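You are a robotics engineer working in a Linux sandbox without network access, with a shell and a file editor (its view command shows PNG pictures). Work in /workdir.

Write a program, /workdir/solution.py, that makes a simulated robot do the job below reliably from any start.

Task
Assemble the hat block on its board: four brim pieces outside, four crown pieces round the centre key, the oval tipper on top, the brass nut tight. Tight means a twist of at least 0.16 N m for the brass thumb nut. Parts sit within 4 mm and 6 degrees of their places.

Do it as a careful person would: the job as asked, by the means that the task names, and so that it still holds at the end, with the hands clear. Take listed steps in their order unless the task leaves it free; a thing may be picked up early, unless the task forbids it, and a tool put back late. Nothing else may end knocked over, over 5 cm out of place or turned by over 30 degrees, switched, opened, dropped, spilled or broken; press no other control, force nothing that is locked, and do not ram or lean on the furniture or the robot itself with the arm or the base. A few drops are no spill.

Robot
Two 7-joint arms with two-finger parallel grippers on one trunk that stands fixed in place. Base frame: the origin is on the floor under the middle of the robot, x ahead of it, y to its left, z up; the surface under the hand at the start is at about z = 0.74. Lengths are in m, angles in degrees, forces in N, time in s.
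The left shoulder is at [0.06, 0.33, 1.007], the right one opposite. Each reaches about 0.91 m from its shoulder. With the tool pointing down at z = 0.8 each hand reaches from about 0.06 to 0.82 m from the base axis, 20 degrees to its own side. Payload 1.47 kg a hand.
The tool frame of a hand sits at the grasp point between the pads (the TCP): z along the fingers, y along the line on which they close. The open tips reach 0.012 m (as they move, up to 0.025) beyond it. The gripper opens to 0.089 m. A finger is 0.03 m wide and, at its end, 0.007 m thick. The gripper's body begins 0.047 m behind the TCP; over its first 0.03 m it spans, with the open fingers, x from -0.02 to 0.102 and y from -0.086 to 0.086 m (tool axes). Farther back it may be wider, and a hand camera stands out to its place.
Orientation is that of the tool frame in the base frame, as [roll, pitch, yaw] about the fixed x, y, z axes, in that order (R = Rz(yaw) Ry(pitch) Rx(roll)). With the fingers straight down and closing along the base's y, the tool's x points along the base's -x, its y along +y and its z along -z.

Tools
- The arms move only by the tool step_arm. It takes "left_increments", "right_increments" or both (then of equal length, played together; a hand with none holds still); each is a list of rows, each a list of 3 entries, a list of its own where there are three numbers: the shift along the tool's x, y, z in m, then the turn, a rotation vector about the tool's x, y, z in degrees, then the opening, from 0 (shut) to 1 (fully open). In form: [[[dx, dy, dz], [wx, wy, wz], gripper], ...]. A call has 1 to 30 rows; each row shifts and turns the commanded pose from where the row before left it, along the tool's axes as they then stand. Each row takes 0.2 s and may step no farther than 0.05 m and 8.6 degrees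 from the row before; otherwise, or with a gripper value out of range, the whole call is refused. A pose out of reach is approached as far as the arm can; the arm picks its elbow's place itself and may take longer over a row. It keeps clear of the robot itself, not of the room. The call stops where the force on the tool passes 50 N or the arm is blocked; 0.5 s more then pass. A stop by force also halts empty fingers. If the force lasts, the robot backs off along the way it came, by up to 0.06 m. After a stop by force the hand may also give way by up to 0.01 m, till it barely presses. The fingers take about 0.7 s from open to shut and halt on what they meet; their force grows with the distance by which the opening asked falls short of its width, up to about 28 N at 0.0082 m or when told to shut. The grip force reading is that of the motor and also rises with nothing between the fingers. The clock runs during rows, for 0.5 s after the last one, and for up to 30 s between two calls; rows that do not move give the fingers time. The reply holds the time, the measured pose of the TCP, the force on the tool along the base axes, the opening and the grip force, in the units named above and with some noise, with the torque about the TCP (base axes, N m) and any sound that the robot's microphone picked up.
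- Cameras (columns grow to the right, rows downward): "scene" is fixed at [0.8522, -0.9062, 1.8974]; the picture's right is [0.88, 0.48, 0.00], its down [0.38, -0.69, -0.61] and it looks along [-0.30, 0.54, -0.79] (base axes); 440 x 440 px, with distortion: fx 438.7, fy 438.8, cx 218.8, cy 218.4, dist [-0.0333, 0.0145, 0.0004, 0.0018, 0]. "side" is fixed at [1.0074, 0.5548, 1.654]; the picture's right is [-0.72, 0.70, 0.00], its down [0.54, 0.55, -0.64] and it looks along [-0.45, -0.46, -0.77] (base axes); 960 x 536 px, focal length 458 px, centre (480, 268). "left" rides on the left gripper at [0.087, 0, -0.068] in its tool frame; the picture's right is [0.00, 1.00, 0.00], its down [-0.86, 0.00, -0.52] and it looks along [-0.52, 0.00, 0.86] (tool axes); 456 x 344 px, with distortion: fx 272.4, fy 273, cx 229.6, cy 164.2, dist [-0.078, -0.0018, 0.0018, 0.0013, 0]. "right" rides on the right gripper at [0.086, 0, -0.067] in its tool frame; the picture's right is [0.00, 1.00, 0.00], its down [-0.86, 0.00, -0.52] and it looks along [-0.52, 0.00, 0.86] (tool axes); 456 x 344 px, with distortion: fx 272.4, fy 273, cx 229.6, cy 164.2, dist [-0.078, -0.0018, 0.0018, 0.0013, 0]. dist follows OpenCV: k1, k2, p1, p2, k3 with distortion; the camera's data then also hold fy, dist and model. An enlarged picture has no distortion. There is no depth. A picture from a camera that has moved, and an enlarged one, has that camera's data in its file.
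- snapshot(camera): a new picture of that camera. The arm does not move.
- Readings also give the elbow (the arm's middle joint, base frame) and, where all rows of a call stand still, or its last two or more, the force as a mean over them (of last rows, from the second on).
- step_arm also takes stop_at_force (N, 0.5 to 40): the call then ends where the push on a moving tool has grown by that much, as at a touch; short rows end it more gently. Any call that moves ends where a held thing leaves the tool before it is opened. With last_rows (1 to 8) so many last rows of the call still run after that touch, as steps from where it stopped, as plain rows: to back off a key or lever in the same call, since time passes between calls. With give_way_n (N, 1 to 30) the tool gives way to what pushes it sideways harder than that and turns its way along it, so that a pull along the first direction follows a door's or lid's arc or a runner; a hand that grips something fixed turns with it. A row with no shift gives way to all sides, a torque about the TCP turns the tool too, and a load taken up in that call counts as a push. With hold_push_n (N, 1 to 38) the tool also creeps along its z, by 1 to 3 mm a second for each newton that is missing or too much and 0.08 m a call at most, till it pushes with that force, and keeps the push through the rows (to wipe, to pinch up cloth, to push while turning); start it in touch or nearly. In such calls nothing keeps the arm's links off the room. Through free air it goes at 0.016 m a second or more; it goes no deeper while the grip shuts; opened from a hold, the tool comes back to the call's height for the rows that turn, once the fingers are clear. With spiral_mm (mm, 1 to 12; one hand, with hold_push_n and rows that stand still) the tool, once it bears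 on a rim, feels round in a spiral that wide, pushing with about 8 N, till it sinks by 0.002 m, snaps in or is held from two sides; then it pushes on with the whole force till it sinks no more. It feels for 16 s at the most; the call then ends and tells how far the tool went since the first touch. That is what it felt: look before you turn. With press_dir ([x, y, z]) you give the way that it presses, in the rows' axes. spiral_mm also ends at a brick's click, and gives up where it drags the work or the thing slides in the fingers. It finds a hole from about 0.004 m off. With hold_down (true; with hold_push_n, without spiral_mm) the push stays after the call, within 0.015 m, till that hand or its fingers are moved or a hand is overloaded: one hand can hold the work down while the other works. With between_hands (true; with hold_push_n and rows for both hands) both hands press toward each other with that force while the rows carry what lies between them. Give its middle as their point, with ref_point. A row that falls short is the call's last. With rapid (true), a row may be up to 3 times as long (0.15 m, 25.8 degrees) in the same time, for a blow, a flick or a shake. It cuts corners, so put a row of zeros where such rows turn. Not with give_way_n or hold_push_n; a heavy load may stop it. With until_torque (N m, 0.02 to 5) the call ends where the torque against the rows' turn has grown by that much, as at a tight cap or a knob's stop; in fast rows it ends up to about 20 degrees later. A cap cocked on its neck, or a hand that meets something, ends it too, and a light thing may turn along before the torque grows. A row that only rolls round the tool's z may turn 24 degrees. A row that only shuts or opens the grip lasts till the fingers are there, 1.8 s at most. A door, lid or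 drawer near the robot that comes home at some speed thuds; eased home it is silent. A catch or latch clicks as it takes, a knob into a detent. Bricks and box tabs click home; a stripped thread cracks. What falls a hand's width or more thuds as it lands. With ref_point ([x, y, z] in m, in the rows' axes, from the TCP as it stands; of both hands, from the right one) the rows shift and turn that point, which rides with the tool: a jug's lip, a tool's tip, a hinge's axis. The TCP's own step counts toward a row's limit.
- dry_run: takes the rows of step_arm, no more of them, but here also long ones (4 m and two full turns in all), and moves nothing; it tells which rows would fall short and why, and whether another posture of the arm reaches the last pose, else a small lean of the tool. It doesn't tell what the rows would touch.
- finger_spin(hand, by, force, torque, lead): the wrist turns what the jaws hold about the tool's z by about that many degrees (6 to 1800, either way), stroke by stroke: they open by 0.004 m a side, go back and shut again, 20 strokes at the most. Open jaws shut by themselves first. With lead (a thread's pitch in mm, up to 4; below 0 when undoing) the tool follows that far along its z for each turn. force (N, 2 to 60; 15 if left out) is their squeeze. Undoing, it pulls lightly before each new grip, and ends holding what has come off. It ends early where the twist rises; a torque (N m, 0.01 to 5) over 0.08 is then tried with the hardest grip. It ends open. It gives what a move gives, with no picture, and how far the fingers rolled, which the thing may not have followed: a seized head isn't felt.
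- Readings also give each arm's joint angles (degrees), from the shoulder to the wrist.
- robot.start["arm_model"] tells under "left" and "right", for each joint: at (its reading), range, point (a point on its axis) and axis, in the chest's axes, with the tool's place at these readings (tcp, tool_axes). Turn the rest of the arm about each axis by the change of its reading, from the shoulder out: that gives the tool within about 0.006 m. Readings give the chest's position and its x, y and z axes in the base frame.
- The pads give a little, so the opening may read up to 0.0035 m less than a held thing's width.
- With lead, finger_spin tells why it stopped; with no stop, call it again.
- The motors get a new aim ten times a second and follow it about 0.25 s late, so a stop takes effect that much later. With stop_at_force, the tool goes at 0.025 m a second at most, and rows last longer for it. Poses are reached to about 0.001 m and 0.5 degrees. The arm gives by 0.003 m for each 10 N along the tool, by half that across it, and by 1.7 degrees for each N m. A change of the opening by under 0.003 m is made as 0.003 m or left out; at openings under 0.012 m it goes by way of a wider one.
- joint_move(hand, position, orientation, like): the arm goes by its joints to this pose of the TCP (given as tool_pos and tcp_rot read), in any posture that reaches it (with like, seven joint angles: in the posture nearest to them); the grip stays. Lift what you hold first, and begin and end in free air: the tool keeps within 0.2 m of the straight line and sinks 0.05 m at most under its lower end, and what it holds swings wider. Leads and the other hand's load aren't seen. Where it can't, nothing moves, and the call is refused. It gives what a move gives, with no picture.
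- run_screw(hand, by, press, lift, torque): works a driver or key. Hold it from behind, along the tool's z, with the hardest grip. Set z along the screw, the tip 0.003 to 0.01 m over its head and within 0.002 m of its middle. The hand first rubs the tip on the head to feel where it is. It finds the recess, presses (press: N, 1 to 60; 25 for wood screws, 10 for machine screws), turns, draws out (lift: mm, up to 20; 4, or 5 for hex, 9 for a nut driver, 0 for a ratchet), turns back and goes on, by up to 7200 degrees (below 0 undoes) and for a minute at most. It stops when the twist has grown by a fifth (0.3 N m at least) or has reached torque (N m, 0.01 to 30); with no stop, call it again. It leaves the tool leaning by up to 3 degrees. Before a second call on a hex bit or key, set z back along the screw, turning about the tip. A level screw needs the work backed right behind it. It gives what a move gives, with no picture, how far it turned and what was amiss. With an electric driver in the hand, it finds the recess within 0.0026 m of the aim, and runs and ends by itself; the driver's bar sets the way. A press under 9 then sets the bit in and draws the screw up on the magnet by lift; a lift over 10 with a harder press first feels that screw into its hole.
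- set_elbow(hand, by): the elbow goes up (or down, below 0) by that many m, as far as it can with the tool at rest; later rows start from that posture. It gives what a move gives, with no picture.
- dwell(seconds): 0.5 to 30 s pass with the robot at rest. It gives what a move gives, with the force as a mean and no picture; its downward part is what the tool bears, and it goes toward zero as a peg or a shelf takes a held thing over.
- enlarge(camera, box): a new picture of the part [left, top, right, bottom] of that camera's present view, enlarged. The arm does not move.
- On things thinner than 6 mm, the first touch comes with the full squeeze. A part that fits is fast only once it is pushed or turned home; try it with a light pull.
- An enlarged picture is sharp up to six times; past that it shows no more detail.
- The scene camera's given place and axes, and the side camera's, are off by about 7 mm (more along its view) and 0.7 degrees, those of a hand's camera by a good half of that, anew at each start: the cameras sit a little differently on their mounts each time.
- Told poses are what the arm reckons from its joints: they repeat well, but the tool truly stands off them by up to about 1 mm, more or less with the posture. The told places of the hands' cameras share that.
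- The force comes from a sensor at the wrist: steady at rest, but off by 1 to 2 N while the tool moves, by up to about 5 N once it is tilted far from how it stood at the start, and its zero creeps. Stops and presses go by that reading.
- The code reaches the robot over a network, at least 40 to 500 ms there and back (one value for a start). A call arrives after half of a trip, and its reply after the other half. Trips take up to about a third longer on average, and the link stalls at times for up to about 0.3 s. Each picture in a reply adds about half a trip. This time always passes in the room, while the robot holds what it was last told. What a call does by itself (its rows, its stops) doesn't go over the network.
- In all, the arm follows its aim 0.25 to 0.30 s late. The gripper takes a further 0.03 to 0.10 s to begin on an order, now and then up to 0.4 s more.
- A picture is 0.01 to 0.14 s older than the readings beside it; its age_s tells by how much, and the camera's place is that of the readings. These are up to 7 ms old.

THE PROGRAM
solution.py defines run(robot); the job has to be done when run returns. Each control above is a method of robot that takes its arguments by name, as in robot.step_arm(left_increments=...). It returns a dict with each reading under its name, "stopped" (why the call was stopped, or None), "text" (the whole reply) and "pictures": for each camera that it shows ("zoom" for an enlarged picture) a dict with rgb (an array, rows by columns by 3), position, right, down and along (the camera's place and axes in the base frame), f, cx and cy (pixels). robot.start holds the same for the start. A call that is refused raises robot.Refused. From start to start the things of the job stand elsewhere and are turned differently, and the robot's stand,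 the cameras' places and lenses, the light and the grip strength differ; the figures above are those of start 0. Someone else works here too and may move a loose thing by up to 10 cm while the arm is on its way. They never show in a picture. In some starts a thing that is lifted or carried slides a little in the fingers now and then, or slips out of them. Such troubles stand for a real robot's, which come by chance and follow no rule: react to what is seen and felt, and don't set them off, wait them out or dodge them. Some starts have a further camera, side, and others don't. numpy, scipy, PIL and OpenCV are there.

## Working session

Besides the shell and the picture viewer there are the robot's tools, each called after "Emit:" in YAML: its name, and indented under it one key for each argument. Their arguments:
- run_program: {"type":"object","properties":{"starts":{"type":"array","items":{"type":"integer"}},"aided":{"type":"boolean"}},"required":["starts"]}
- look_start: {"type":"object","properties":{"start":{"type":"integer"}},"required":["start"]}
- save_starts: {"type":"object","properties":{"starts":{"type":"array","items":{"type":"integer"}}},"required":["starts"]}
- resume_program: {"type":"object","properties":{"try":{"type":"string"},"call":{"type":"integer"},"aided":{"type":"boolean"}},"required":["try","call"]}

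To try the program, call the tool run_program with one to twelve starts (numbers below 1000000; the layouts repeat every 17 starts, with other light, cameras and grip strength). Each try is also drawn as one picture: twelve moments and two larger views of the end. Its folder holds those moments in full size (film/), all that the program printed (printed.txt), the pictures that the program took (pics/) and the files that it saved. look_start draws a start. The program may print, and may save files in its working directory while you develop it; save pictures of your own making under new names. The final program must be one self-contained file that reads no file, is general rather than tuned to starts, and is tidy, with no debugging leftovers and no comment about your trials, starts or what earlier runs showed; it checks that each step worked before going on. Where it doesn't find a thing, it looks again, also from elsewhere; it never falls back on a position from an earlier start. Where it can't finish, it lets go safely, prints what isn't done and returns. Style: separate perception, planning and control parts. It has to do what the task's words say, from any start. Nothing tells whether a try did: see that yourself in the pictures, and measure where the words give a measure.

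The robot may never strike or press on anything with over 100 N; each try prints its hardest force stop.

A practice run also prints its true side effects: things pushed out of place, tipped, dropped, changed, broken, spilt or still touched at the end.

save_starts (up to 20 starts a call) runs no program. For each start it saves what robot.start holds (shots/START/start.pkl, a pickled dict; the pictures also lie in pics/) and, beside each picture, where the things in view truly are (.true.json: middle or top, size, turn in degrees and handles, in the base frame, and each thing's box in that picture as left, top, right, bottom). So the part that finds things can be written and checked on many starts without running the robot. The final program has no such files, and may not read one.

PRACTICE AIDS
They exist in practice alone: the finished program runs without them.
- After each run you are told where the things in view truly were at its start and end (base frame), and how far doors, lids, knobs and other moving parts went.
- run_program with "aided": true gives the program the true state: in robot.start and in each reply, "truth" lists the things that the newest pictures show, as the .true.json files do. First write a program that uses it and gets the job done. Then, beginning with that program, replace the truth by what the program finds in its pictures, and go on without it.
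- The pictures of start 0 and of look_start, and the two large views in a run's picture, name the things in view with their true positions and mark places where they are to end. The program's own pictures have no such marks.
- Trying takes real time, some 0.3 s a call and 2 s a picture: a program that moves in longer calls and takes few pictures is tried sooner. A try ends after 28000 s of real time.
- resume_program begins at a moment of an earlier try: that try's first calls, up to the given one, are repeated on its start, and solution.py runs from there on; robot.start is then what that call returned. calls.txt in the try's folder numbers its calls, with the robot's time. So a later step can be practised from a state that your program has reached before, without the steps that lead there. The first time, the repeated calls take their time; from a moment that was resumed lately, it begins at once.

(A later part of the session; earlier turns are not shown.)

```bash
cd /workdir && sed -n 1,420p src/2_perception.py
```

```text
# ======================================================================================
# Perception
# ======================================================================================

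HELD_SURE, LOOSE_SURE, FALLEN_SURE, SEATED_SURE = 0.82, 0.45, 0.56, 0.68
GOLDEN = {"wood", "brass"}


class Camera:
    """What has been learnt about a camera: how it sits on its mount, and the table's tint in it."""

    def __init__(self):
        self.offset = np.eye(4)
        self.tint = None


class View:
    """A picture, the place that it was taken from, and convex clouds of points that block its sight."""

    def __init__(self, camera, picture, screens=()):
        axes = np.array([picture["right"], picture["down"], picture["along"]]).T
        self.camera, self.rgb, self.screens = camera, picture["rgb"], screens
        self.told = make_pose(picture["position"], Rotation.from_matrix(axes).as_rotvec())
        self.offset = np.eye(4)
        self.focal = np.array([picture["f"], picture.get("fy", picture["f"])])
        self.centre = np.array([picture["cx"], picture["cy"]])
        self.lens = np.array(picture.get("dist", np.zeros(5)))
        self.size = np.array(self.rgb.shape[1::-1])
        self.tone = cv2.GaussianBlur(np.sqrt(self.rgb.astype(np.float32) + 12), (0, 0), 0.8)

    @property
    def pose(self):
        return self.told @ self.camera.offset @ self.offset

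    def project(self, points):
        local = apply(inverse(self.pose), points)
        flat = np.clip(local[:, :2] / np.maximum(local[:, 2:], 1e-4), -1.4, 1.4)
        x, y = flat.T
        k1, k2, p1, p2 = self.lens[:4]
        square = x * x + y * y
        skew = np.c_[2 * p1 * x * y + p2 * (square + 2 * x * x), p1 * (square + 2 * y * y) + 2 * p2 * x * y]
        return (flat * (1 + k1 * square + k2 * square ** 2)[:, None] + skew) * self.focal + self.centre

    def cover(self, clouds):
        """The mask of the pixels that convex clouds of points cover."""
        mask = np.zeros(self.rgb.shape[:2], np.uint8)
        for cloud in clouds:
            cv2.fillConvexPoly(mask, cv2.convexHull(self.project(cloud).round().astype(np.int32)), 1)
        return mask

    def boxes_round(self, points, tiles):
        """Parts of the picture, tiles by tiles, that hold the points; none if they would be hardly smaller."""
        pixels = self.project(points)
        low, high = np.maximum(pixels.min(axis=0) - 15, 0), np.minimum(pixels.max(axis=0) + 15, self.size)
        extent = (high - low) / tiles
        size = np.clip((extent / self.size).max(), 0.25, 1) * self.size
        if extent.min() < 20 or size[0] > 0.75 * self.size[0]:
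            return []
        middles = low + (np.array(list(np.ndindex(tiles, tiles))) + 0.5) * extent
        corners = np.clip(middles - size / 2, 0, self.size - size)
        return np.c_[corners, corners + size].astype(int).tolist()

    def read(self, image, pixels):
        column, row = np.clip(pixels.round().astype(int), 0, self.size - 1).T
        return image[row, column]

    @cached_property
    def clear(self):
        """The mask of the pixels away from the picture's border and from what blocks its sight."""
        margin = cv2.getStructuringElement(cv2.MORPH_ELLIPSE, (2 * int(self.focal[0] * 0.025) + 1,) * 2)
        mask = 1 - cv2.dilate(self.cover(self.screens), margin)
        mask[:4], mask[-4:], mask[:, :4], mask[:, -4:] = 0, 0, 0, 0
        return mask > 0

    @cached_property
    def tints(self):
        """Redness, yellowness and brightness of each pixel, on logarithmic scales."""
        red, green, blue = np.log(cv2.GaussianBlur(self.rgb.astype(np.float32), (0, 0), 1.1) + 4).transpose(2, 0, 1)
        return np.dstack([red - green, green - blue, green])

    @cached_property
    def colours(self):
        """A mask for each kind of surface, judged against the table's own tint."""
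        red, yellow, light = (self.tints - self.camera.tint).transpose(2, 0, 1)
        lit = light > -2.0
        golden = lit & (yellow > 0.11) & (yellow > 0.85 * red)
        masks = {"red": lit & (red > 0.17) & (yellow > -0.1) & (yellow <= 0.85 * red),
                 "wood": golden & (red > 0.05), "brass": golden,
                 "purple": (red > 0.2) & (yellow < -0.22)}
        plain = ~np.any(list(masks.values()), axis=0)
        masks["dark"] = plain & (cv2.GaussianBlur(red + yellow + 0.15 * light, (0, 0), 2) < -0.095)
        masks["table"] = plain & ~masks["dark"]
        masks["glare"] = plain & (light > 0.1)
        return masks

    @cached_property
    def fringes(self):
        """For each colour of the parts, the mask of the pixels on or next to it."""
        return {colour: cv2.dilate(np.uint8(self.colours[colour] | self.colours["glare"]), np.ones((5, 5)))
                for colour in ("red", "wood", "brass")}


def table_tint(views):
    """The usual tint of the bright, nearly grey pixels where these views show the table."""
    spots = np.mgrid[0.25:0.85:0.005, -0.55:0.55:0.005, TABLE_Z:TABLE_Z + 1].reshape(3, -1).T
    tints = []
    for view in views:
        pixels = view.project(spots)
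        tints.append(view.read(view.tints, pixels[view.read(view.clear, pixels)]))
    tints = np.concatenate(tints)
    grey = tints[np.linalg.norm(tints[:, :2] - np.median(tints[:, :2], axis=0), axis=1) < 0.12]
    return np.median(grey[grey[:, 2] >= np.percentile(grey[:, 2], 35)], axis=0)


class Contour:
    """Points on the edges that a thing should show in a view, and the picture's edges near them."""

    STEP = 0.5

    def __init__(self, view, thing, others, reach, spacing=5):
        self.view, self.thing = view, thing
        points, tangents = self._sample(spacing)
        pixels = view.project(points)
        shown = np.flatnonzero(view.read(view.clear, pixels))
        shown = shown[~self._hidden(points[shown], others)]
        self.points, self.pixels = points[shown], pixels[shown]
        slopes = np.stack([view.project(self.points + 1e-5 * axis) - self.pixels for axis in np.eye(3)], 2) / 1e-5
        self.along = unit(np.einsum("nij,nj->ni", slopes, tangents[shown]))
        self.across = self.along[:, ::-1] * (1, -1)
        self.gradient = np.einsum("ni,nij->nj", self.across, slopes)
        self.scale = np.linalg.norm(self.gradient, axis=1)
        self.reach = np.maximum(2.0, reach * self.scale)
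        span = int(min(self.reach.max(initial=2), 90)) + 1
        self.offsets = np.arange(-span, span + self.STEP, self.STEP)
        self.strength = self._profiles() if len(shown) else np.zeros((0, len(self.offsets)))

    def _sample(self, spacing):
        shape, pose = self.thing.shape, self.thing.pose
        start, end, first, second = shape.edges.transpose(1, 0, 2)
        sight = unit(apply(inverse(pose), self.view.pose[:3, 3]) - start)
        facing = np.c_[(first * sight).sum(axis=1), (second * sight).sum(axis=1)]
        front = facing > 0
        outline = shape.convex & (front[:, 0] != front[:, 1])
        chosen = outline | (shape.creased & (facing > 0.08).all(axis=1))
        start, end = apply(pose, start[chosen]), apply(pose, end[chosen])
        lengths = np.minimum(np.linalg.norm(self.view.project(end) - self.view.project(start), axis=1), 100)
        run = np.r_[0, np.cumsum(lengths)]
        marks = np.arange(spacing / 2, run[-1], spacing)
        index = np.searchsorted(run, marks) - 1
        tangents = (end - start)[index]
        return start[index] + tangents * ((marks - run[index]) / lengths[index])[:, None], tangents

    def _hidden(self, points, others):
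        eye = self.view.pose[:3, 3]
        hidden = np.zeros(len(points), bool) if self.thing.shape is BOARD else self.thing.hides(points, eye, -MM)
        for other in others:
            if other is not self.thing:
                hidden |= other.hides(points, eye, 0.2 * MM)
        return hidden

    def _profiles(self):
        """The contrast across the edge at each offset from where the model has it, next to the part's colour."""
        steps = np.r_[self.offsets[0] - self.STEP, self.offsets, self.offsets[-1] + self.STEP]
        lines = self.pixels[:, None] + steps[:, None] * self.across[:, None]
        tones = sum(cv2.remap(self.view.tone, (lines + side * self.along[:, None]).astype(np.float32), None,
                              cv2.INTER_LINEAR, borderMode=cv2.BORDER_REPLICATE) for side in (-2, 0, 2)) / 3
        contrast = np.linalg.norm(tones[:, 2:] - tones[:, :-2], axis=2)
        fringe = self.view.fringes.get(self.thing.shape.colour)
        if fringe is None:
            return contrast
        return contrast * self.view.read(fringe, lines[:, 1:-1].reshape(-1, 2)).reshape(contrast.shape)

    def matches(self):
        """For each point the offset of the likeliest edge in pixels, and how clear that edge is."""
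        before, here, after = self.strength[:, :-2], self.strength[:, 1:-1], self.strength[:, 2:]
        nearness = np.exp(-2 * (self.offsets[1:-1] / self.reach[:, None]) ** 2)
        peaks = (here >= before) & (here > after) & (here > 0.12) & (nearness > 0.1)
        best = (peaks * np.minimum(here, 1) ** 0.7 * nearness).argmax(axis=1)
        pick = np.arange(len(best)), best
        bend = np.minimum(before[pick] - 2 * here[pick] + after[pick], -1e-9)
        offsets = self.offsets[1:-1][best] + peaks[pick] * self.STEP * (before[pick] - after[pick]) / (2 * bend)
        return offsets, peaks[pick] * np.minimum(here[pick] / 0.4, 1)

    def support(self):
        """For each point, how well a clear edge lies right on it."""
        offsets, clarity = self.matches()
        return clarity * np.exp(-0.5 * (offsets / np.maximum(0.7, 0.5 * MM * self.scale)) ** 2)

    def rates(self, frame):
        """How fast the points cross their edges as the thing shifts and turns in a frame's axes."""
        moments = np.cross(self.points - frame[:3, 3], self.gradient)
        return np.c_[self.gradient @ frame[:3, :3], moments @ frame[:3, :3]]


class Freedom:
    """Lets a fit move things together; spread is what is expected of each shift (mm) and turn (degrees)."""

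    def __init__(self, members, frame, spread):
        self.members, self.frame = members, frame
        self.spread = np.maximum(spread, 1e-4) * np.repeat([MM, DEG], 3)
        self.moved = np.zeros(6)

    def rates(self, contour):
        return contour.rates(self.frame) if contour.thing in self.members else None

    def move(self, step):
        change = self.frame @ make_pose(step[:3], step[3:]) @ inverse(self.frame)
        for thing in self.members:
            thing.pose = trued(change @ thing.pose)
        self.frame = shifted(self.frame, self.frame[:3, :3] @ step[:3])


class CameraFreedom(Freedom):
    """Lets a fit move a camera on its mount, or the camera of a single view."""

    def __init__(self, owner, spread):
        super().__init__([owner], None, spread)

    def rates(self, contour):
        view = contour.view
        return -contour.rates(view.pose) if self.members[0] in (view, view.camera) else None

    def move(self, step):
        self.members[0].offset = self.members[0].offset @ make_pose(step[:3], step[3:])


def sliding(things, shift=20, turn=15):
    """The freedom of things that stand on a level surface and move as one."""
    return Freedom(things, make_pose(things[0].middle), (shift, shift, 0, 0, 0, turn))


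def contours_of(views, things, others, reach, spacing=5):
    contours = [Contour(view, thing, others, reach, spacing) for view in views for thing in things
                if in_sight(view, thing)]
    return [contour for contour in contours if len(contour.points)]


def in_sight(view, thing):
    pixels = view.project(thing.corners)
    return (pixels.max(axis=0) > 0).all() and (pixels.min(axis=0) < view.size).all()


def sweep(views, things, others, freedom, axes, spans, counts):
    """Tries a grid of moves along some of a freedom's axes and makes the one that meets most edges."""
    ticks = [np.linspace(-span, span, count) for span, count in zip(spans, counts)]
    moves = np.stack(np.meshgrid(*ticks), -1).reshape(-1, len(axes))
    levers = np.where(np.array(axes) < 3, 1, max(thing.shape.radius for thing in things))
    reach = np.linalg.norm(spans * levers)
    blur = (np.array(spans) * levers / (np.array(counts) - 1)).max()
    scores = np.zeros(len(moves))
    for contour in contours_of(views, things, others, reach, spacing=9):
        width = max(blur * np.median(contour.scale) / contour.STEP, 0.5)
        strength = gaussian_filter1d(np.tanh(contour.strength / 0.7), width, axis=1)
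        shifts = freedom.rates(contour)[:, axes] @ moves.T
        index = np.clip((shifts - contour.offsets[0]) / contour.STEP + 0.5, 0, len(contour.offsets) - 1)
        scores += np.take_along_axis(strength, index.astype(int), axis=1).sum(axis=0)
    step = np.zeros(6)
    step[list(axes)] = moves[np.argmax((scores + 1) * (1 - 0.02 * ((moves / spans) ** 2).sum(axis=1)))]
    freedom.move(step)
    freedom.moved += step


def fit(views, things, others, freedoms, reaches):
    """Moves things and cameras until the things' edges lie on those in the pictures.

    Edges are looked for within each of the reaches (mm) in turn. Returns the covariance of the moves.
    """
    stiffness = np.concatenate([freedom.spread for freedom in freedoms]) ** -2.0
    system = np.diag(stiffness)
    for reach in reaches:
        contours = contours_of(views, things, others, reach * MM)
        if not contours:
            break
        rates = np.concatenate([
            np.hstack([np.zeros((len(contour.points), 6)) if block is None else block
                       for block in (freedom.rates(contour) for freedom in freedoms)])
            for contour in contours])
        offsets, clarity = np.hstack([contour.matches() for contour in contours])
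        width = np.concatenate([contour.reach for contour in contours])
        moved = np.concatenate([freedom.moved for freedom in freedoms])
        step = np.zeros(len(moved))
        for tolerance in (0.6, 0.5, 0.4, 0.35, 0.3, 0.3):
            misses = (offsets - rates @ step) / (tolerance * width)
            weights = clarity / (1 + misses ** 2) ** 2 / (0.5 * width) ** 2
            system = rates.T @ (rates * weights[:, None]) + np.diag(stiffness)
            step = np.linalg.solve(system, rates.T @ (weights * offsets) - stiffness * moved)
        for freedom, part in zip(freedoms, step.reshape(-1, 6)):
            freedom.move(part)
            freedom.moved += part
    return np.linalg.inv(system)


def agreement(views, thing, others):
    """The share of a thing's edges that the views confirm, and how many points that rests on."""
    supports = [contour.support() for contour in contours_of(views, [thing], others, 1 * MM)]
    supports = np.concatenate(supports + [[]])
    return supports.sum() / max(len(supports), 1), len(supports)


def colour_share(views, thing, others):
    """The share of the thing's place in the views that has its colour; glare counts half."""
    hits = total = 0
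    for view in views:
        points = thing.skin[::len(thing.shape.skin) // 300 + 1]
        points += 2 * MM * unit(thing.middle - points)
        shown = view.read(view.clear, view.project(points))
        for other in others:
            if other is not thing and other.shape is not BOARD and shown.any():
                shown &= ~other.hides(points, view.pose[:3, 3], 0)
        pixels = view.project(points[shown])
        hits += view.read(view.colours[thing.shape.colour], pixels).sum() + view.read(view.colours["glare"], pixels).sum() / 2
        total += shown.sum()
    return hits / max(total, 1)


class TableMap:
    """The table as seen from above, put together from several views."""

    CELL = 3 * MM
    WORK_AREA = 0.67

    def __init__(self, views, low=(0.08, -0.8), high=(1.1, 0.8)):
        self.views = views
        self.cells = np.mgrid[low[0]:high[0]:self.CELL, low[1]:high[1]:self.CELL].transpose(1, 2, 0)
        self.pixels = {}

    def _seen_at(self, height):
        if height not in self.pixels:
            spots = np.c_[self.cells.reshape(-1, 2), np.full(self.cells.size // 2, TABLE_Z + height)]
            self.pixels[height] = [view.project(spots).astype(np.float32) for view in self.views]
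        return self.pixels[height]

    def layer(self, colours, heights, known=()):
        """The share of views that show these colours at all the heights over each cell, and where any looks."""
        hits = looks = np.zeros(self.cells.size // 2)
        for number, view in enumerate(self.views):
            mask = np.any([view.colours[colour] for colour in colours], axis=0)
            taken = view.cover(apply(thing.pose, cloud) for thing in known for cloud in thing.shape.corners)
            clear = view.clear & (cv2.dilate(taken, np.ones((5, 5), np.uint8)) == 0)
            pixels = [self._seen_at(height)[number] for height in heights]
            seen = np.all([view.read(clear, at) for at in pixels], axis=0)
            hits = hits + (seen & np.all([view.read(mask, at) for at in pixels], axis=0))
            looks = looks + seen
        size = self.cells.shape[:2]
        return (hits / np.maximum(looks, 1)).reshape(size).astype(np.float32), (looks > 0).reshape(size)

    def candidates(self, shape, known=(), most=8):
        """Likely poses, best first, of a shape that stands upright on the table."""
        top, period = shape.high[2], shape.period
        heights = {BOARD: (0.018,), HAT: (0.012,)}.get(shape, (0.003, round(0.45 * top, 2), round(0.8 * top, 2)))
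        colours = ("dark", "red", "wood") if shape is BOARD else (shape.colour,)
        layer, seen = self.layer(colours, heights, known)
        around = 1 - self.layer(("table",), heights, known)[0] * seen if shape is BOARD else layer
        half = int(np.linalg.norm(shape.vertices[:, :2], axis=1).max() / self.CELL) + 6
        spots = np.mgrid[-half:half + 1, -half:half + 1].reshape(2, -1).T * self.CELL
        inside = np.all([shape.distance(np.c_[spots, np.full(len(spots), height)]) < 0
                         for height in heights], axis=0).reshape(2 * half + 1, -1).astype(np.float32)
        rim = cv2.dilate(inside, cv2.getStructuringElement(cv2.MORPH_ELLIPSE, (9, 9))) - inside
        found = []
        for yaw in np.arange(0, period - 0.01, 10 * DEG):
            spin = cv2.getRotationMatrix2D((half, half), yaw / DEG, 1)
            body, border = (cv2.warpAffine(mask / mask.sum(), spin, mask.shape) for mask in (inside, rim))
            score = cv2.filter2D(layer, -1, body) - 0.7 * cv2.filter2D(around, -1, border)
            peaks = np.argwhere((score > 0.25) & (score >= cv2.dilate(score, np.ones((15, 15), np.uint8))))
            found += [(score[i, j], *self.cells[i, j], yaw) for i, j in peaks if abs(self.cells[i, j, 1]) < self.WORK_AREA]
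        kept = []
        for score, x, y, yaw in sorted(found, reverse=True):
            alike = (np.hypot(x - a, y - b) < 0.035 and abs(wrap((yaw - c) * 2 * np.pi / period)) * period
                     < 2 * np.pi * 50 * DEG for _, a, b, c in kept)
            if len(kept) < most and not any(alike):
                kept.append((score, x, y, yaw))
        return [(score, flat_pose(x, y, TABLE_Z, yaw)) for score, x, y, yaw in kept]


class Traces:
    """What the views show of things of one colour that are not among the known ones."""

    FOR, AGAINST = 1.0, -1.5
    CELL, HALF = 4 * MM, 45

    def __init__(self, views, colour, known):
        self.views, self.known, self.witnesses = views, known, []
        alike = [thing for thing in known if thing.shape.colour == colour or {thing.shape.colour, colour} == GOLDEN]
        for view in views:
            explained = view.cover(apply(thing.pose, cloud) for thing in alike for cloud in thing.shape.corners)
            marks = np.where(view.colours[colour], self.FOR * (cv2.dilate(explained, np.ones((3, 3))) == 0),
                             self.AGAINST * ~view.colours["glare"]) * view.clear
            depth = np.full(marks.shape, 9, np.float32)
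            for thing in known:
                column, row = np.clip(view.project(thing.skin).round().astype(int), 0, view.size - 1).T
                np.minimum.at(depth, (row, column), np.linalg.norm(thing.skin - view.pose[:3, 3], axis=1))
            self.witnesses.append((view, marks.astype(np.float32), cv2.erode(depth, np.ones((5, 5)))))

    def votes(self, points):
        """For each point and view, whether the view speaks for or against a thing there, or cannot tell."""
        votes = np.zeros((len(points), len(self.witnesses)), np.float32)
        for column, (view, marks, depth) in zip(votes.T, self.witnesses):
            pixels = view.project(points)
            in_front = np.linalg.norm(points - view.pose[:3, 3], axis=1) < view.read(depth, pixels) + 0.01
            column[:] = view.read(marks, pixels) * in_front
        return votes

    @cached_property
    def spots(self):
        """The middles of the largest patches on which the views agree."""
        grid = np.mgrid[0.15:0.95:0.008, -0.62:0.64:0.008, TABLE_Z + 0.008:TABLE_Z + 0.13:0.012]
        points = grid.reshape(3, -1).T
        votes = self.votes(points)
        likely = votes.sum(axis=1) / ((votes != 0).sum(axis=1) + 1) > 0.55
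        density, spots = uniform_filter(likely.reshape(grid.shape[1:]).astype(float), (7, 7, 3)).ravel(), []
        while len(spots) < 3 and (density * likely).max() > 0.1:
            near = np.linalg.norm((points - points[np.argmax(density * likely)])[:, :2], axis=1) < 0.13
            spots.append(points[near & likely].mean(axis=0))
            likely &= ~near
        return spots

    def _taken(self, points):
        """Which points lie within the table or a known thing."""
```

```bash
cd /workdir && sed -n 421,800p src/2_perception.py
```

```text
        taken = points[:, 2] < TABLE_Z - 2 * MM
        for thing in self.known:
            local = apply(inverse(thing.pose), points)
            near = np.flatnonzero(((local > thing.shape.low) & (local < thing.shape.high)).all(axis=1))
            taken[near] |= thing.shape.distance(local[near]) < -(9 if thing.shape in (BOARD, HAT) else 2) * MM
        return taken

    def candidates(self, shape, spot, climbers=400, most=10):
        """Things of a shape that best fill the traces round a spot, found by climbing from many random poses."""
        size, random = (2 * self.HALF, 2 * self.HALF, 60), np.random.default_rng(0)
        low = np.r_[spot[:2] - self.HALF * self.CELL, TABLE_Z - 0.03]
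        cells = low + np.indices(size).reshape(3, -1).T * self.CELL
        votes, taken = self.votes(cells), self._taken(cells)
        seeds = cells[(votes.sum(axis=1) / ((votes != 0).sum(axis=1) + 1) > 0.55) & ~taken]
        if not len(seeds):
            return []
        best = np.argsort(-(votes > 0).sum(axis=0))[:7]
        eyes = np.array([self.witnesses[index][0].pose[:3, 3] for index in best])
        votes = np.where(taken[:, None], 3 * self.AGAINST, votes[:, best]) / ((cells[:, None] - eyes) ** 2).sum(axis=2)
        points, normals = shape.facets(200)

        def rate(middles, turns):
            axes = turns.as_matrix()
            index = np.round(((points - shape.middle) @ axes.transpose(0, 2, 1) + middles[:, None] - low) / self.CELL)
            index = np.ravel_multi_index(index.astype(int).transpose(2, 0, 1), size, mode="clip")
            facing = abs(normals @ (unit(eyes - middles[:, None]) @ axes).transpose(0, 2, 1))
            return (votes[index] * facing).mean(axis=(1, 2))

        middles, turns = random.choice(seeds, climbers), random.normal(size=(climbers, 4))
        scores = rate(middles, Rotation.from_quat(turns))
        for stride in np.geomspace(0.02, 0.001, 200):
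            shifts, spins = random.normal(size=(2, climbers, 3)) * stride * random.random((2, climbers, 1))
            trial = middles + shifts, Rotation.from_rotvec(spins * 2 / shape.radius) * Rotation.from_quat(turns)
            marks = rate(*trial)
            better = marks > scores
            middles[better], turns[better], scores[better] = trial[0][better], trial[1].as_quat()[better], marks[better]
        kept = []
        for index in np.argsort(-scores)[:climbers // 2]:
            pose = make_pose(middles[index], Rotation.from_quat(turns[index]).as_rotvec()) @ make_pose(-shape.middle)
            distinct = all((np.array(thing.offset_from(pose)) > (0.015, 25 * DEG)).any() for thing in kept)
            if scores[index] > 0 and len(kept) < most and distinct:
                kept.append(Thing(shape, pose))
        return kept


def wobbles(views, shift=0.2, turn=0.03):
    """Each view's own small error of place, which comes from the arm's posture."""
    return [CameraFreedom(view, (shift,) * 3 + (turn,) * 3) for view in views]


def overlaps(thing, others):
    cores = apply(thing.pose, [corners.mean(axis=0) for corners in thing.shape.corners])
    points = np.r_[thing.skin[::5], cores]
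    return any(other is not thing and other.distance(points) < -6 * MM for other in others)


def guess_things(views, shapes):
    """Rough poses of upright things from their colours alone."""
    table, found = TableMap(views), []
    for shape in dict.fromkeys(shapes):
        wanted = shapes.count(shape)
        for score, pose in table.candidates(shape):
            thing = Thing(shape, pose)
            if wanted and score > 0.5 and not overlaps(thing, found):
                found.append(thing)
                wanted -= 1
    return found


def sureness(views, thing, others):
    """How well the views bear out a thing's pose, 0 to 1; None where they hardly show its place."""
    share, points = agreement(views, thing, others)
    if points < 12:
        return None
    usual_edges, usual_colour = {BOARD: (0.65, 0.5), NUT: (0.75, 0.75)}.get(thing.shape, (1, 0.75))
    return min(1, share / usual_edges) * min(1, colour_share(views, thing, others) / usual_colour)


def settle(views, group, others, span=8 * MM, turn=10 * DEG):
    """Fits things that stand on a level surface, as one body, to the views from a pose nearby."""
    freedom = sliding(group, turn=15 if group[0].shape.period > 1 else 0)
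    count = 2 * int(span / (1.6 * MM)) + 1
    sweep(views, group, others, freedom, (0, 1, 5), (span, span, turn), (count, count, 11))
    fit(views, group, others, [freedom], (2.5, 1.5, 1))


def home_in(views, thing, others):
    """Fits a thing from a rough pose, casting wider while the fit is only middling. Returns its sureness."""
    settle(views, [thing], others)
    best, pose = sureness(views, thing, others) or 0, thing.pose
    for _ in range(2 if 0.2 < best < 0.8 else 0):
        settle(views, [thing], others, 22 * MM, 12 * DEG)
        settle(views, [thing], others, 5 * MM, 5 * DEG)
        sure = sureness(views, thing, others) or 0
        if sure < best + 0.03:
            break
        best, pose = sure, thing.pose
    thing.pose = pose
    return best


SEARCH_ORDER = ((BOARD, HAT, LONG_BRIM, LONG_CROWN), (SHORT_BRIM, SHORT_CROWN, KEY), (TIPPER, NUT))


def find_standing(views, shapes, known):
    """Looks for upright things of these shapes on the table, large ones first, other than the known ones."""
    table, wanted, found = TableMap(views), list(shapes), []
    for group in SEARCH_ORDER:
        others, trials = [*known, *found], []
        for shape in (shape for shape in group if shape in wanted):
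            for score, pose in table.candidates(shape, others, most=14 if shape is SHORT_CROWN else 7):
                thing = Thing(shape, pose)
                if score > 0.4 and not overlaps(thing, others):
                    sure = 1 if shape is HAT else home_in(views, thing, others)
                    if sure > 0.5:
                        trials.append((score * sure, thing))
        for _, thing in sorted(trials, key=lambda trial: -trial[0]):
            if thing.shape in wanted and not overlaps(thing, found):
                found.append(thing)
                wanted.remove(thing.shape)
    return found


def fit_freely(views, thing, others):
    """Fits a thing that may lie any way up. Returns its sureness, less what makes that pose unlikely."""
    fit(views, [thing], others, [Freedom([thing], make_pose(thing.middle), (8,) * 6)], (6, 4, 3, 2, 1.5, 1))
    sunk = max(0, -2 * MM - thing.raised)
    return (sureness(views, thing, others) or 0) - sunk / 0.03 - 0.2 * (lean_of(thing.pose) > 125 * DEG)


def find_anyhow(traces, shape, guesses):
    """The likeliest thing of this shape in the traces, however it lies, and its sureness."""
    views, known, random = traces.views, traces.known, np.random.default_rng(0)
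    trials = [(fit_freely(views, thing, known), thing) for thing in (Thing(shape, pose) for pose in guesses)]
    for spot in traces.spots:
        if not any(sure > 0.8 for sure, _ in trials):
            trials += [(fit_freely(views, thing, known), thing) for thing in traces.candidates(shape, spot)]
    for _ in range(3):
        trials = sorted(trials, key=lambda trial: -trial[0])[:4]
        for _, thing in [trial for trial in trials if trial[0] > 0.3] * 3:
            shift, turn = random.normal(size=(2, 3)) * [[4 * MM], [7 * DEG]]
            variant = Thing(shape, shifted(turned(thing.pose, turn, thing.middle), shift))
            trials.append((fit_freely(views, variant, known), variant))
    return max(trials, key=lambda trial: trial[0], default=(0, None))


def calibrate(views, things, reaches):
    """Finds how the cameras sit on their mounts from several views of the same things."""
    sharp = [thing for thing in things if thing.shape is not HAT]
    mounts = [CameraFreedom(camera, (5, 5, 6, 0.5, 0.5, 0.5)) for camera in {view.camera for view in views}]
    fit(views, sharp, things, mounts + [sliding([thing]) for thing in sharp] + wobbles(views), reaches)


def support(views, things, others):
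    """The share of the things' edges that the views confirm, or None where they show too few."""
    marks = [agreement(views, thing, others) for thing in things]
    points = sum(count for _, count in marks)
    return sum(share * count for share, count in marks) / points if points > 25 else None


def best_fit(views, things, others, trials, enough):
    """Runs fits from the things' present poses, the likeliest first; a later one must be clearly better."""
    starts = [thing.pose for thing in things]
    best, poses = 0.0, starts
    for trial in trials:
        for thing, pose in zip(things, starts):
            thing.pose = pose
        trial()
        share = support(views, things, others) or 0
        if share > best + 0.04:
            best, poses = share, [thing.pose for thing in things]
        if best > enough:
            break
    for thing, pose in zip(things, poses):
        thing.pose = pose


REACHES = (3, 2, 1.2, 0.8)


def measure_held(views, held, tool, others):
    """Fits a thing between the pads, where it may have slid or swung. Returns how sure that is."""
    play = 3
    if held.shape in FLAT_SIDED:
        normals = np.r_[held.pose[:3, :3].T, -held.pose[:3, :3].T]
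        held.pose = turned(held.pose, np.cross(normals[np.argmax(normals @ tool[:3, 1])], tool[:3, 1]), tool[:3, 3])
        play = 0.05

    def unmoved():
        fit(views, [held], others, [Freedom([held], tool, (0.5, 1, 2, play, 2, play))], REACHES)

    def slid(slide, swing):
        held.pose = shifted(turned(held.pose, tool[:3, 1] * swing * DEG, tool[:3, 3]), tool[:3, 2] * slide * MM)
        freedom = Freedom([held], tool, (6, 1.5, 6, play, 8, play))
        sweep(views, [held], others, freedom, (0, 2, 4, 5), (6 * MM, 4 * MM, 4 * DEG, 1.5 * play * DEG), (9, 7, 7, 5))
        fit(views, [held], others, [freedom], (4, *REACHES))

    near = itertools.product((0, 6, 12), (0, 6, -6))
    best_fit(views, [held], others, [unmoved, *(partial(slid, *start) for start in near)], enough=0.88)
    if (sureness(views, held, others) or 0) < HELD_SURE:
        far = itertools.product((0, 7, -7, 14, 21), (0, 7, -7, 14, -14, 22, -22, 32, -32, 42, -42))
        best_fit(views, [held], others, [unmoved, *(partial(slid, *start) for start in far)], enough=0.88)
    return sureness(views, held, others) or 0


class Scene:
    """What is known of the things: the board with the parts on it, the loose parts and the hat."""

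    def __init__(self):
        self.board, self.mounted, self.loose, self.bystanders = None, [], [], []
        self.haunts, self.hints = [], []

    @property
    def assembly(self):
        return [self.board, *self.mounted] if self.board else []

    @property
    def things(self):
        return self.assembly + self.loose + self.bystanders

    def missing(self, held=()):
        shapes = [BOARD, HAT, *PARTS]
        for thing in (*self.things, *held):
            shapes.remove(thing.shape)
        return shapes

    def on_board(self, shape):
        return next((thing for thing in self.mounted if thing.shape is shape), None)

    def forget(self, thing):
        self.loose, self.mounted = ([other for other in group if other is not thing] for group in (self.loose, self.mounted))

    def without(self, thing):
        rest = copy.copy(self)
        rest.forget(thing)
        return rest

    def supposing(self, thing):
        more = copy.copy(self)
        more.loose = [*self.loose, thing]
        return more

    def add(self, things):
        for thing in things:
            if thing.shape is BOARD:
                self.board = thing
            else:
                (self.bystanders if thing.shape is HAT else self.loose).append(thing)
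            if thing.standing:
                self.haunts.append(thing.corners[:, :2])

    def seats(self, shape):
        """The poses at which a part of this shape belongs on the board."""
        turns = np.arange(0, 2 * np.pi, np.pi / 4 if shape is NUT else np.pi)
        return [self.board.pose @ flat_pose(0, 0, 0, turn) @ make_pose(shape.seat) for turn in turns]

    def free_seats(self, shape):
        taken = [thing for thing in self.mounted if thing.shape is shape]
        return [seat for seat in self.seats(shape) if all(thing.offset_from(seat)[0] > 0.03 for thing in taken)]

    def sits_well(self, thing, shift=3 * MM, turn=4 * DEG):
        """Whether a part is at a seat for its shape. The nut may be anywhere on its thread."""
        seats = self.seats(thing.shape)
        if thing.shape is NUT:
            height = np.clip(thing.pose[2, 3] - seats[0][2, 3], 0, THREAD_START * MM)
            seats, turn = [shifted(seats[0], height * UP)], 3 * turn
        return any((np.array(thing.offset_from(seat)) < (shift, turn)).all() for seat in seats)

    def move_assembly(self, pose):
        change = pose @ inverse(self.board.pose)
        for thing in self.assembly:
            thing.pose = trued(change @ thing.pose)

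    def assembly_sureness(self, views, held=()):
        return support(views, self.assembly, [*self.things, *held])

    def measure_assembly(self, views, held=(), span=5 * MM, turn=0.05, shaken=()):
        """Fits the board and the parts on it, of which some may have been shaken, to the views.

        Returns whether they are where expected.
        """
        others, before = [*self.things, *held], [thing.pose for thing in self.assembly]
        self.move_assembly(flat_pose(*self.board.pose[:2, 3], TABLE_Z, yaw_of(self.board.pose)))

        def play(thing):
            return (0.2, 0.1) if thing not in shaken else (0.5, 2) if thing.shape in ON_SPINDLE else (3, 2)

        def refine(turn):
            together = Freedom(self.assembly, self.board.pose, (3, 3, 0.5, 0.05, 0.05, turn))
            singly = [sliding([thing], *play(thing)) for thing in self.mounted]
            fit(views, self.assembly, others, [together, *singly], REACHES if shaken else REACHES[1:])

        def unturned():
            sweep(views, self.assembly, others, sliding(self.assembly), (0, 1), (span, span), (13, 13))
            refine(turn)

        def moved():
            settle(views, self.assembly, others, span, turn=span / 0.1)
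            refine(3)

        best_fit(views, self.assembly, others, [unturned, moved], enough=0.7)
        if (self.assembly_sureness(views, held) or 0) > 0.38:
            return True
        for thing, pose in zip(self.assembly, before):
            thing.pose = pose
        return False

    def measure_part(self, views, thing, spread=2.0):
        """Fits a part that may have slid a little. Returns how sure its pose is, or None if the views don't tell."""
        before, others = thing.pose, self.things
        unmoved = partial(fit, views, [thing], others, [sliding([thing], spread, spread)], REACHES)
        best_fit(views, [thing], others, [unmoved, partial(settle, views, [thing], others)], enough=0.92)
        sure = sureness(views, thing, others)
        if sure is None or sure < LOOSE_SURE:
            thing.pose = before
        return sure

    def measure_nut(self, views):
        """How far the nut on the spindle is above its seat, or None if it is not seen there."""
        nut = self.on_board(NUT)
        freedom = Freedom([nut], nut.pose, (0.5, 0.5, 8, 0, 0, 0))
        sweep(views, [nut], self.things, freedom, (2,), (9 * MM,), (19,))
        together = Freedom(self.assembly, self.board.pose, (1, 1, 1, 0, 0, 0))
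        fit(views, self.assembly, self.things, [together, freedom], REACHES[1:])
        if (sureness(views, nut, self.things) or 0) < LOOSE_SURE:
            return None
        return nut.pose[2, 3] - self.seats(NUT)[0][2, 3]

    def refind_assembly(self, views):
        """Looks for the board, with what is on it, anywhere in the views."""
        before = self.board.pose
        for _, pose in TableMap(views).candidates(BOARD, most=4):
            turn = wrap(2 * (yaw_of(pose) - yaw_of(before))) / 2
            for yaw in (0, turn, turn - 10 * DEG, turn + 10 * DEG):
                self.move_assembly(flat_pose(*pose[:3, 3], yaw_of(before) + yaw))
                if self.measure_assembly(views, span=12 * MM, turn=3):
                    return True
        self.move_assembly(before)
        return False

    def find_fallen(self, views, shape, guesses):
        """Looks for a part that may lie in any way and anywhere, also in its seat."""
        traces = Traces(views, shape.colour, self.things)
        next_due = self.board and len(self.mounted) >= PARTS.index(shape)
        sure, thing = find_anyhow(traces, shape, guesses + (self.free_seats(shape)[:2] if next_due else []))
        seated = thing and self.board and self.sits_well(thing)
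        if sure < (SEATED_SURE if seated else FALLEN_SURE):
            self.hints += traces.spots
            return
        upright = flat_pose(*thing.pose[:3, 3], yaw_of(thing.pose))
        if seated:
            thing.pose = upright if shape is NUT else shifted(upright, (self.seats(shape)[0] - upright)[2, 3] * UP)
            self.mounted.append(thing)
            return
        if thing.standing:
            thing.pose = shifted(upright, (TABLE_Z - upright[2, 3]) * UP)
            settle(views, [thing], self.things, 3 * MM, 3 * DEG)
        self.add([thing])

    def update(self, views, held=()):
        """Brings all that the views show up to date. Returns whether the board's place is known."""
        board_known = self.board is None or self.assembly_sureness(views) is None
        board_known = board_known or self.measure_assembly(views, turn=1) or self.refind_assembly(views)
        for thing in self.loose:
            sure = self.measure_part(views, thing)
            if sure is not None and sure < (0.35 if thing.standing else FALLEN_SURE):
                self.forget(thing)
        found = find_standing(views, self.missing(held), self.things)
        doubtful = [thing for thing in found
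                    if thing.shape in PARTS and (sureness(views, thing, self.things + found) or 0) < 0.72]
        self.add(thing for thing in found if thing not in doubtful)
        self.hints = []
        for shape in (shape for group in SEARCH_ORDER for shape in group if shape in PARTS):
            for _ in range(self.missing(held).count(shape)):
                self.find_fallen(views, shape, [thing.pose for thing in doubtful if thing.shape is shape
                                                and not overlaps(thing, self.loose)])
        return board_known and self.board is not None
```

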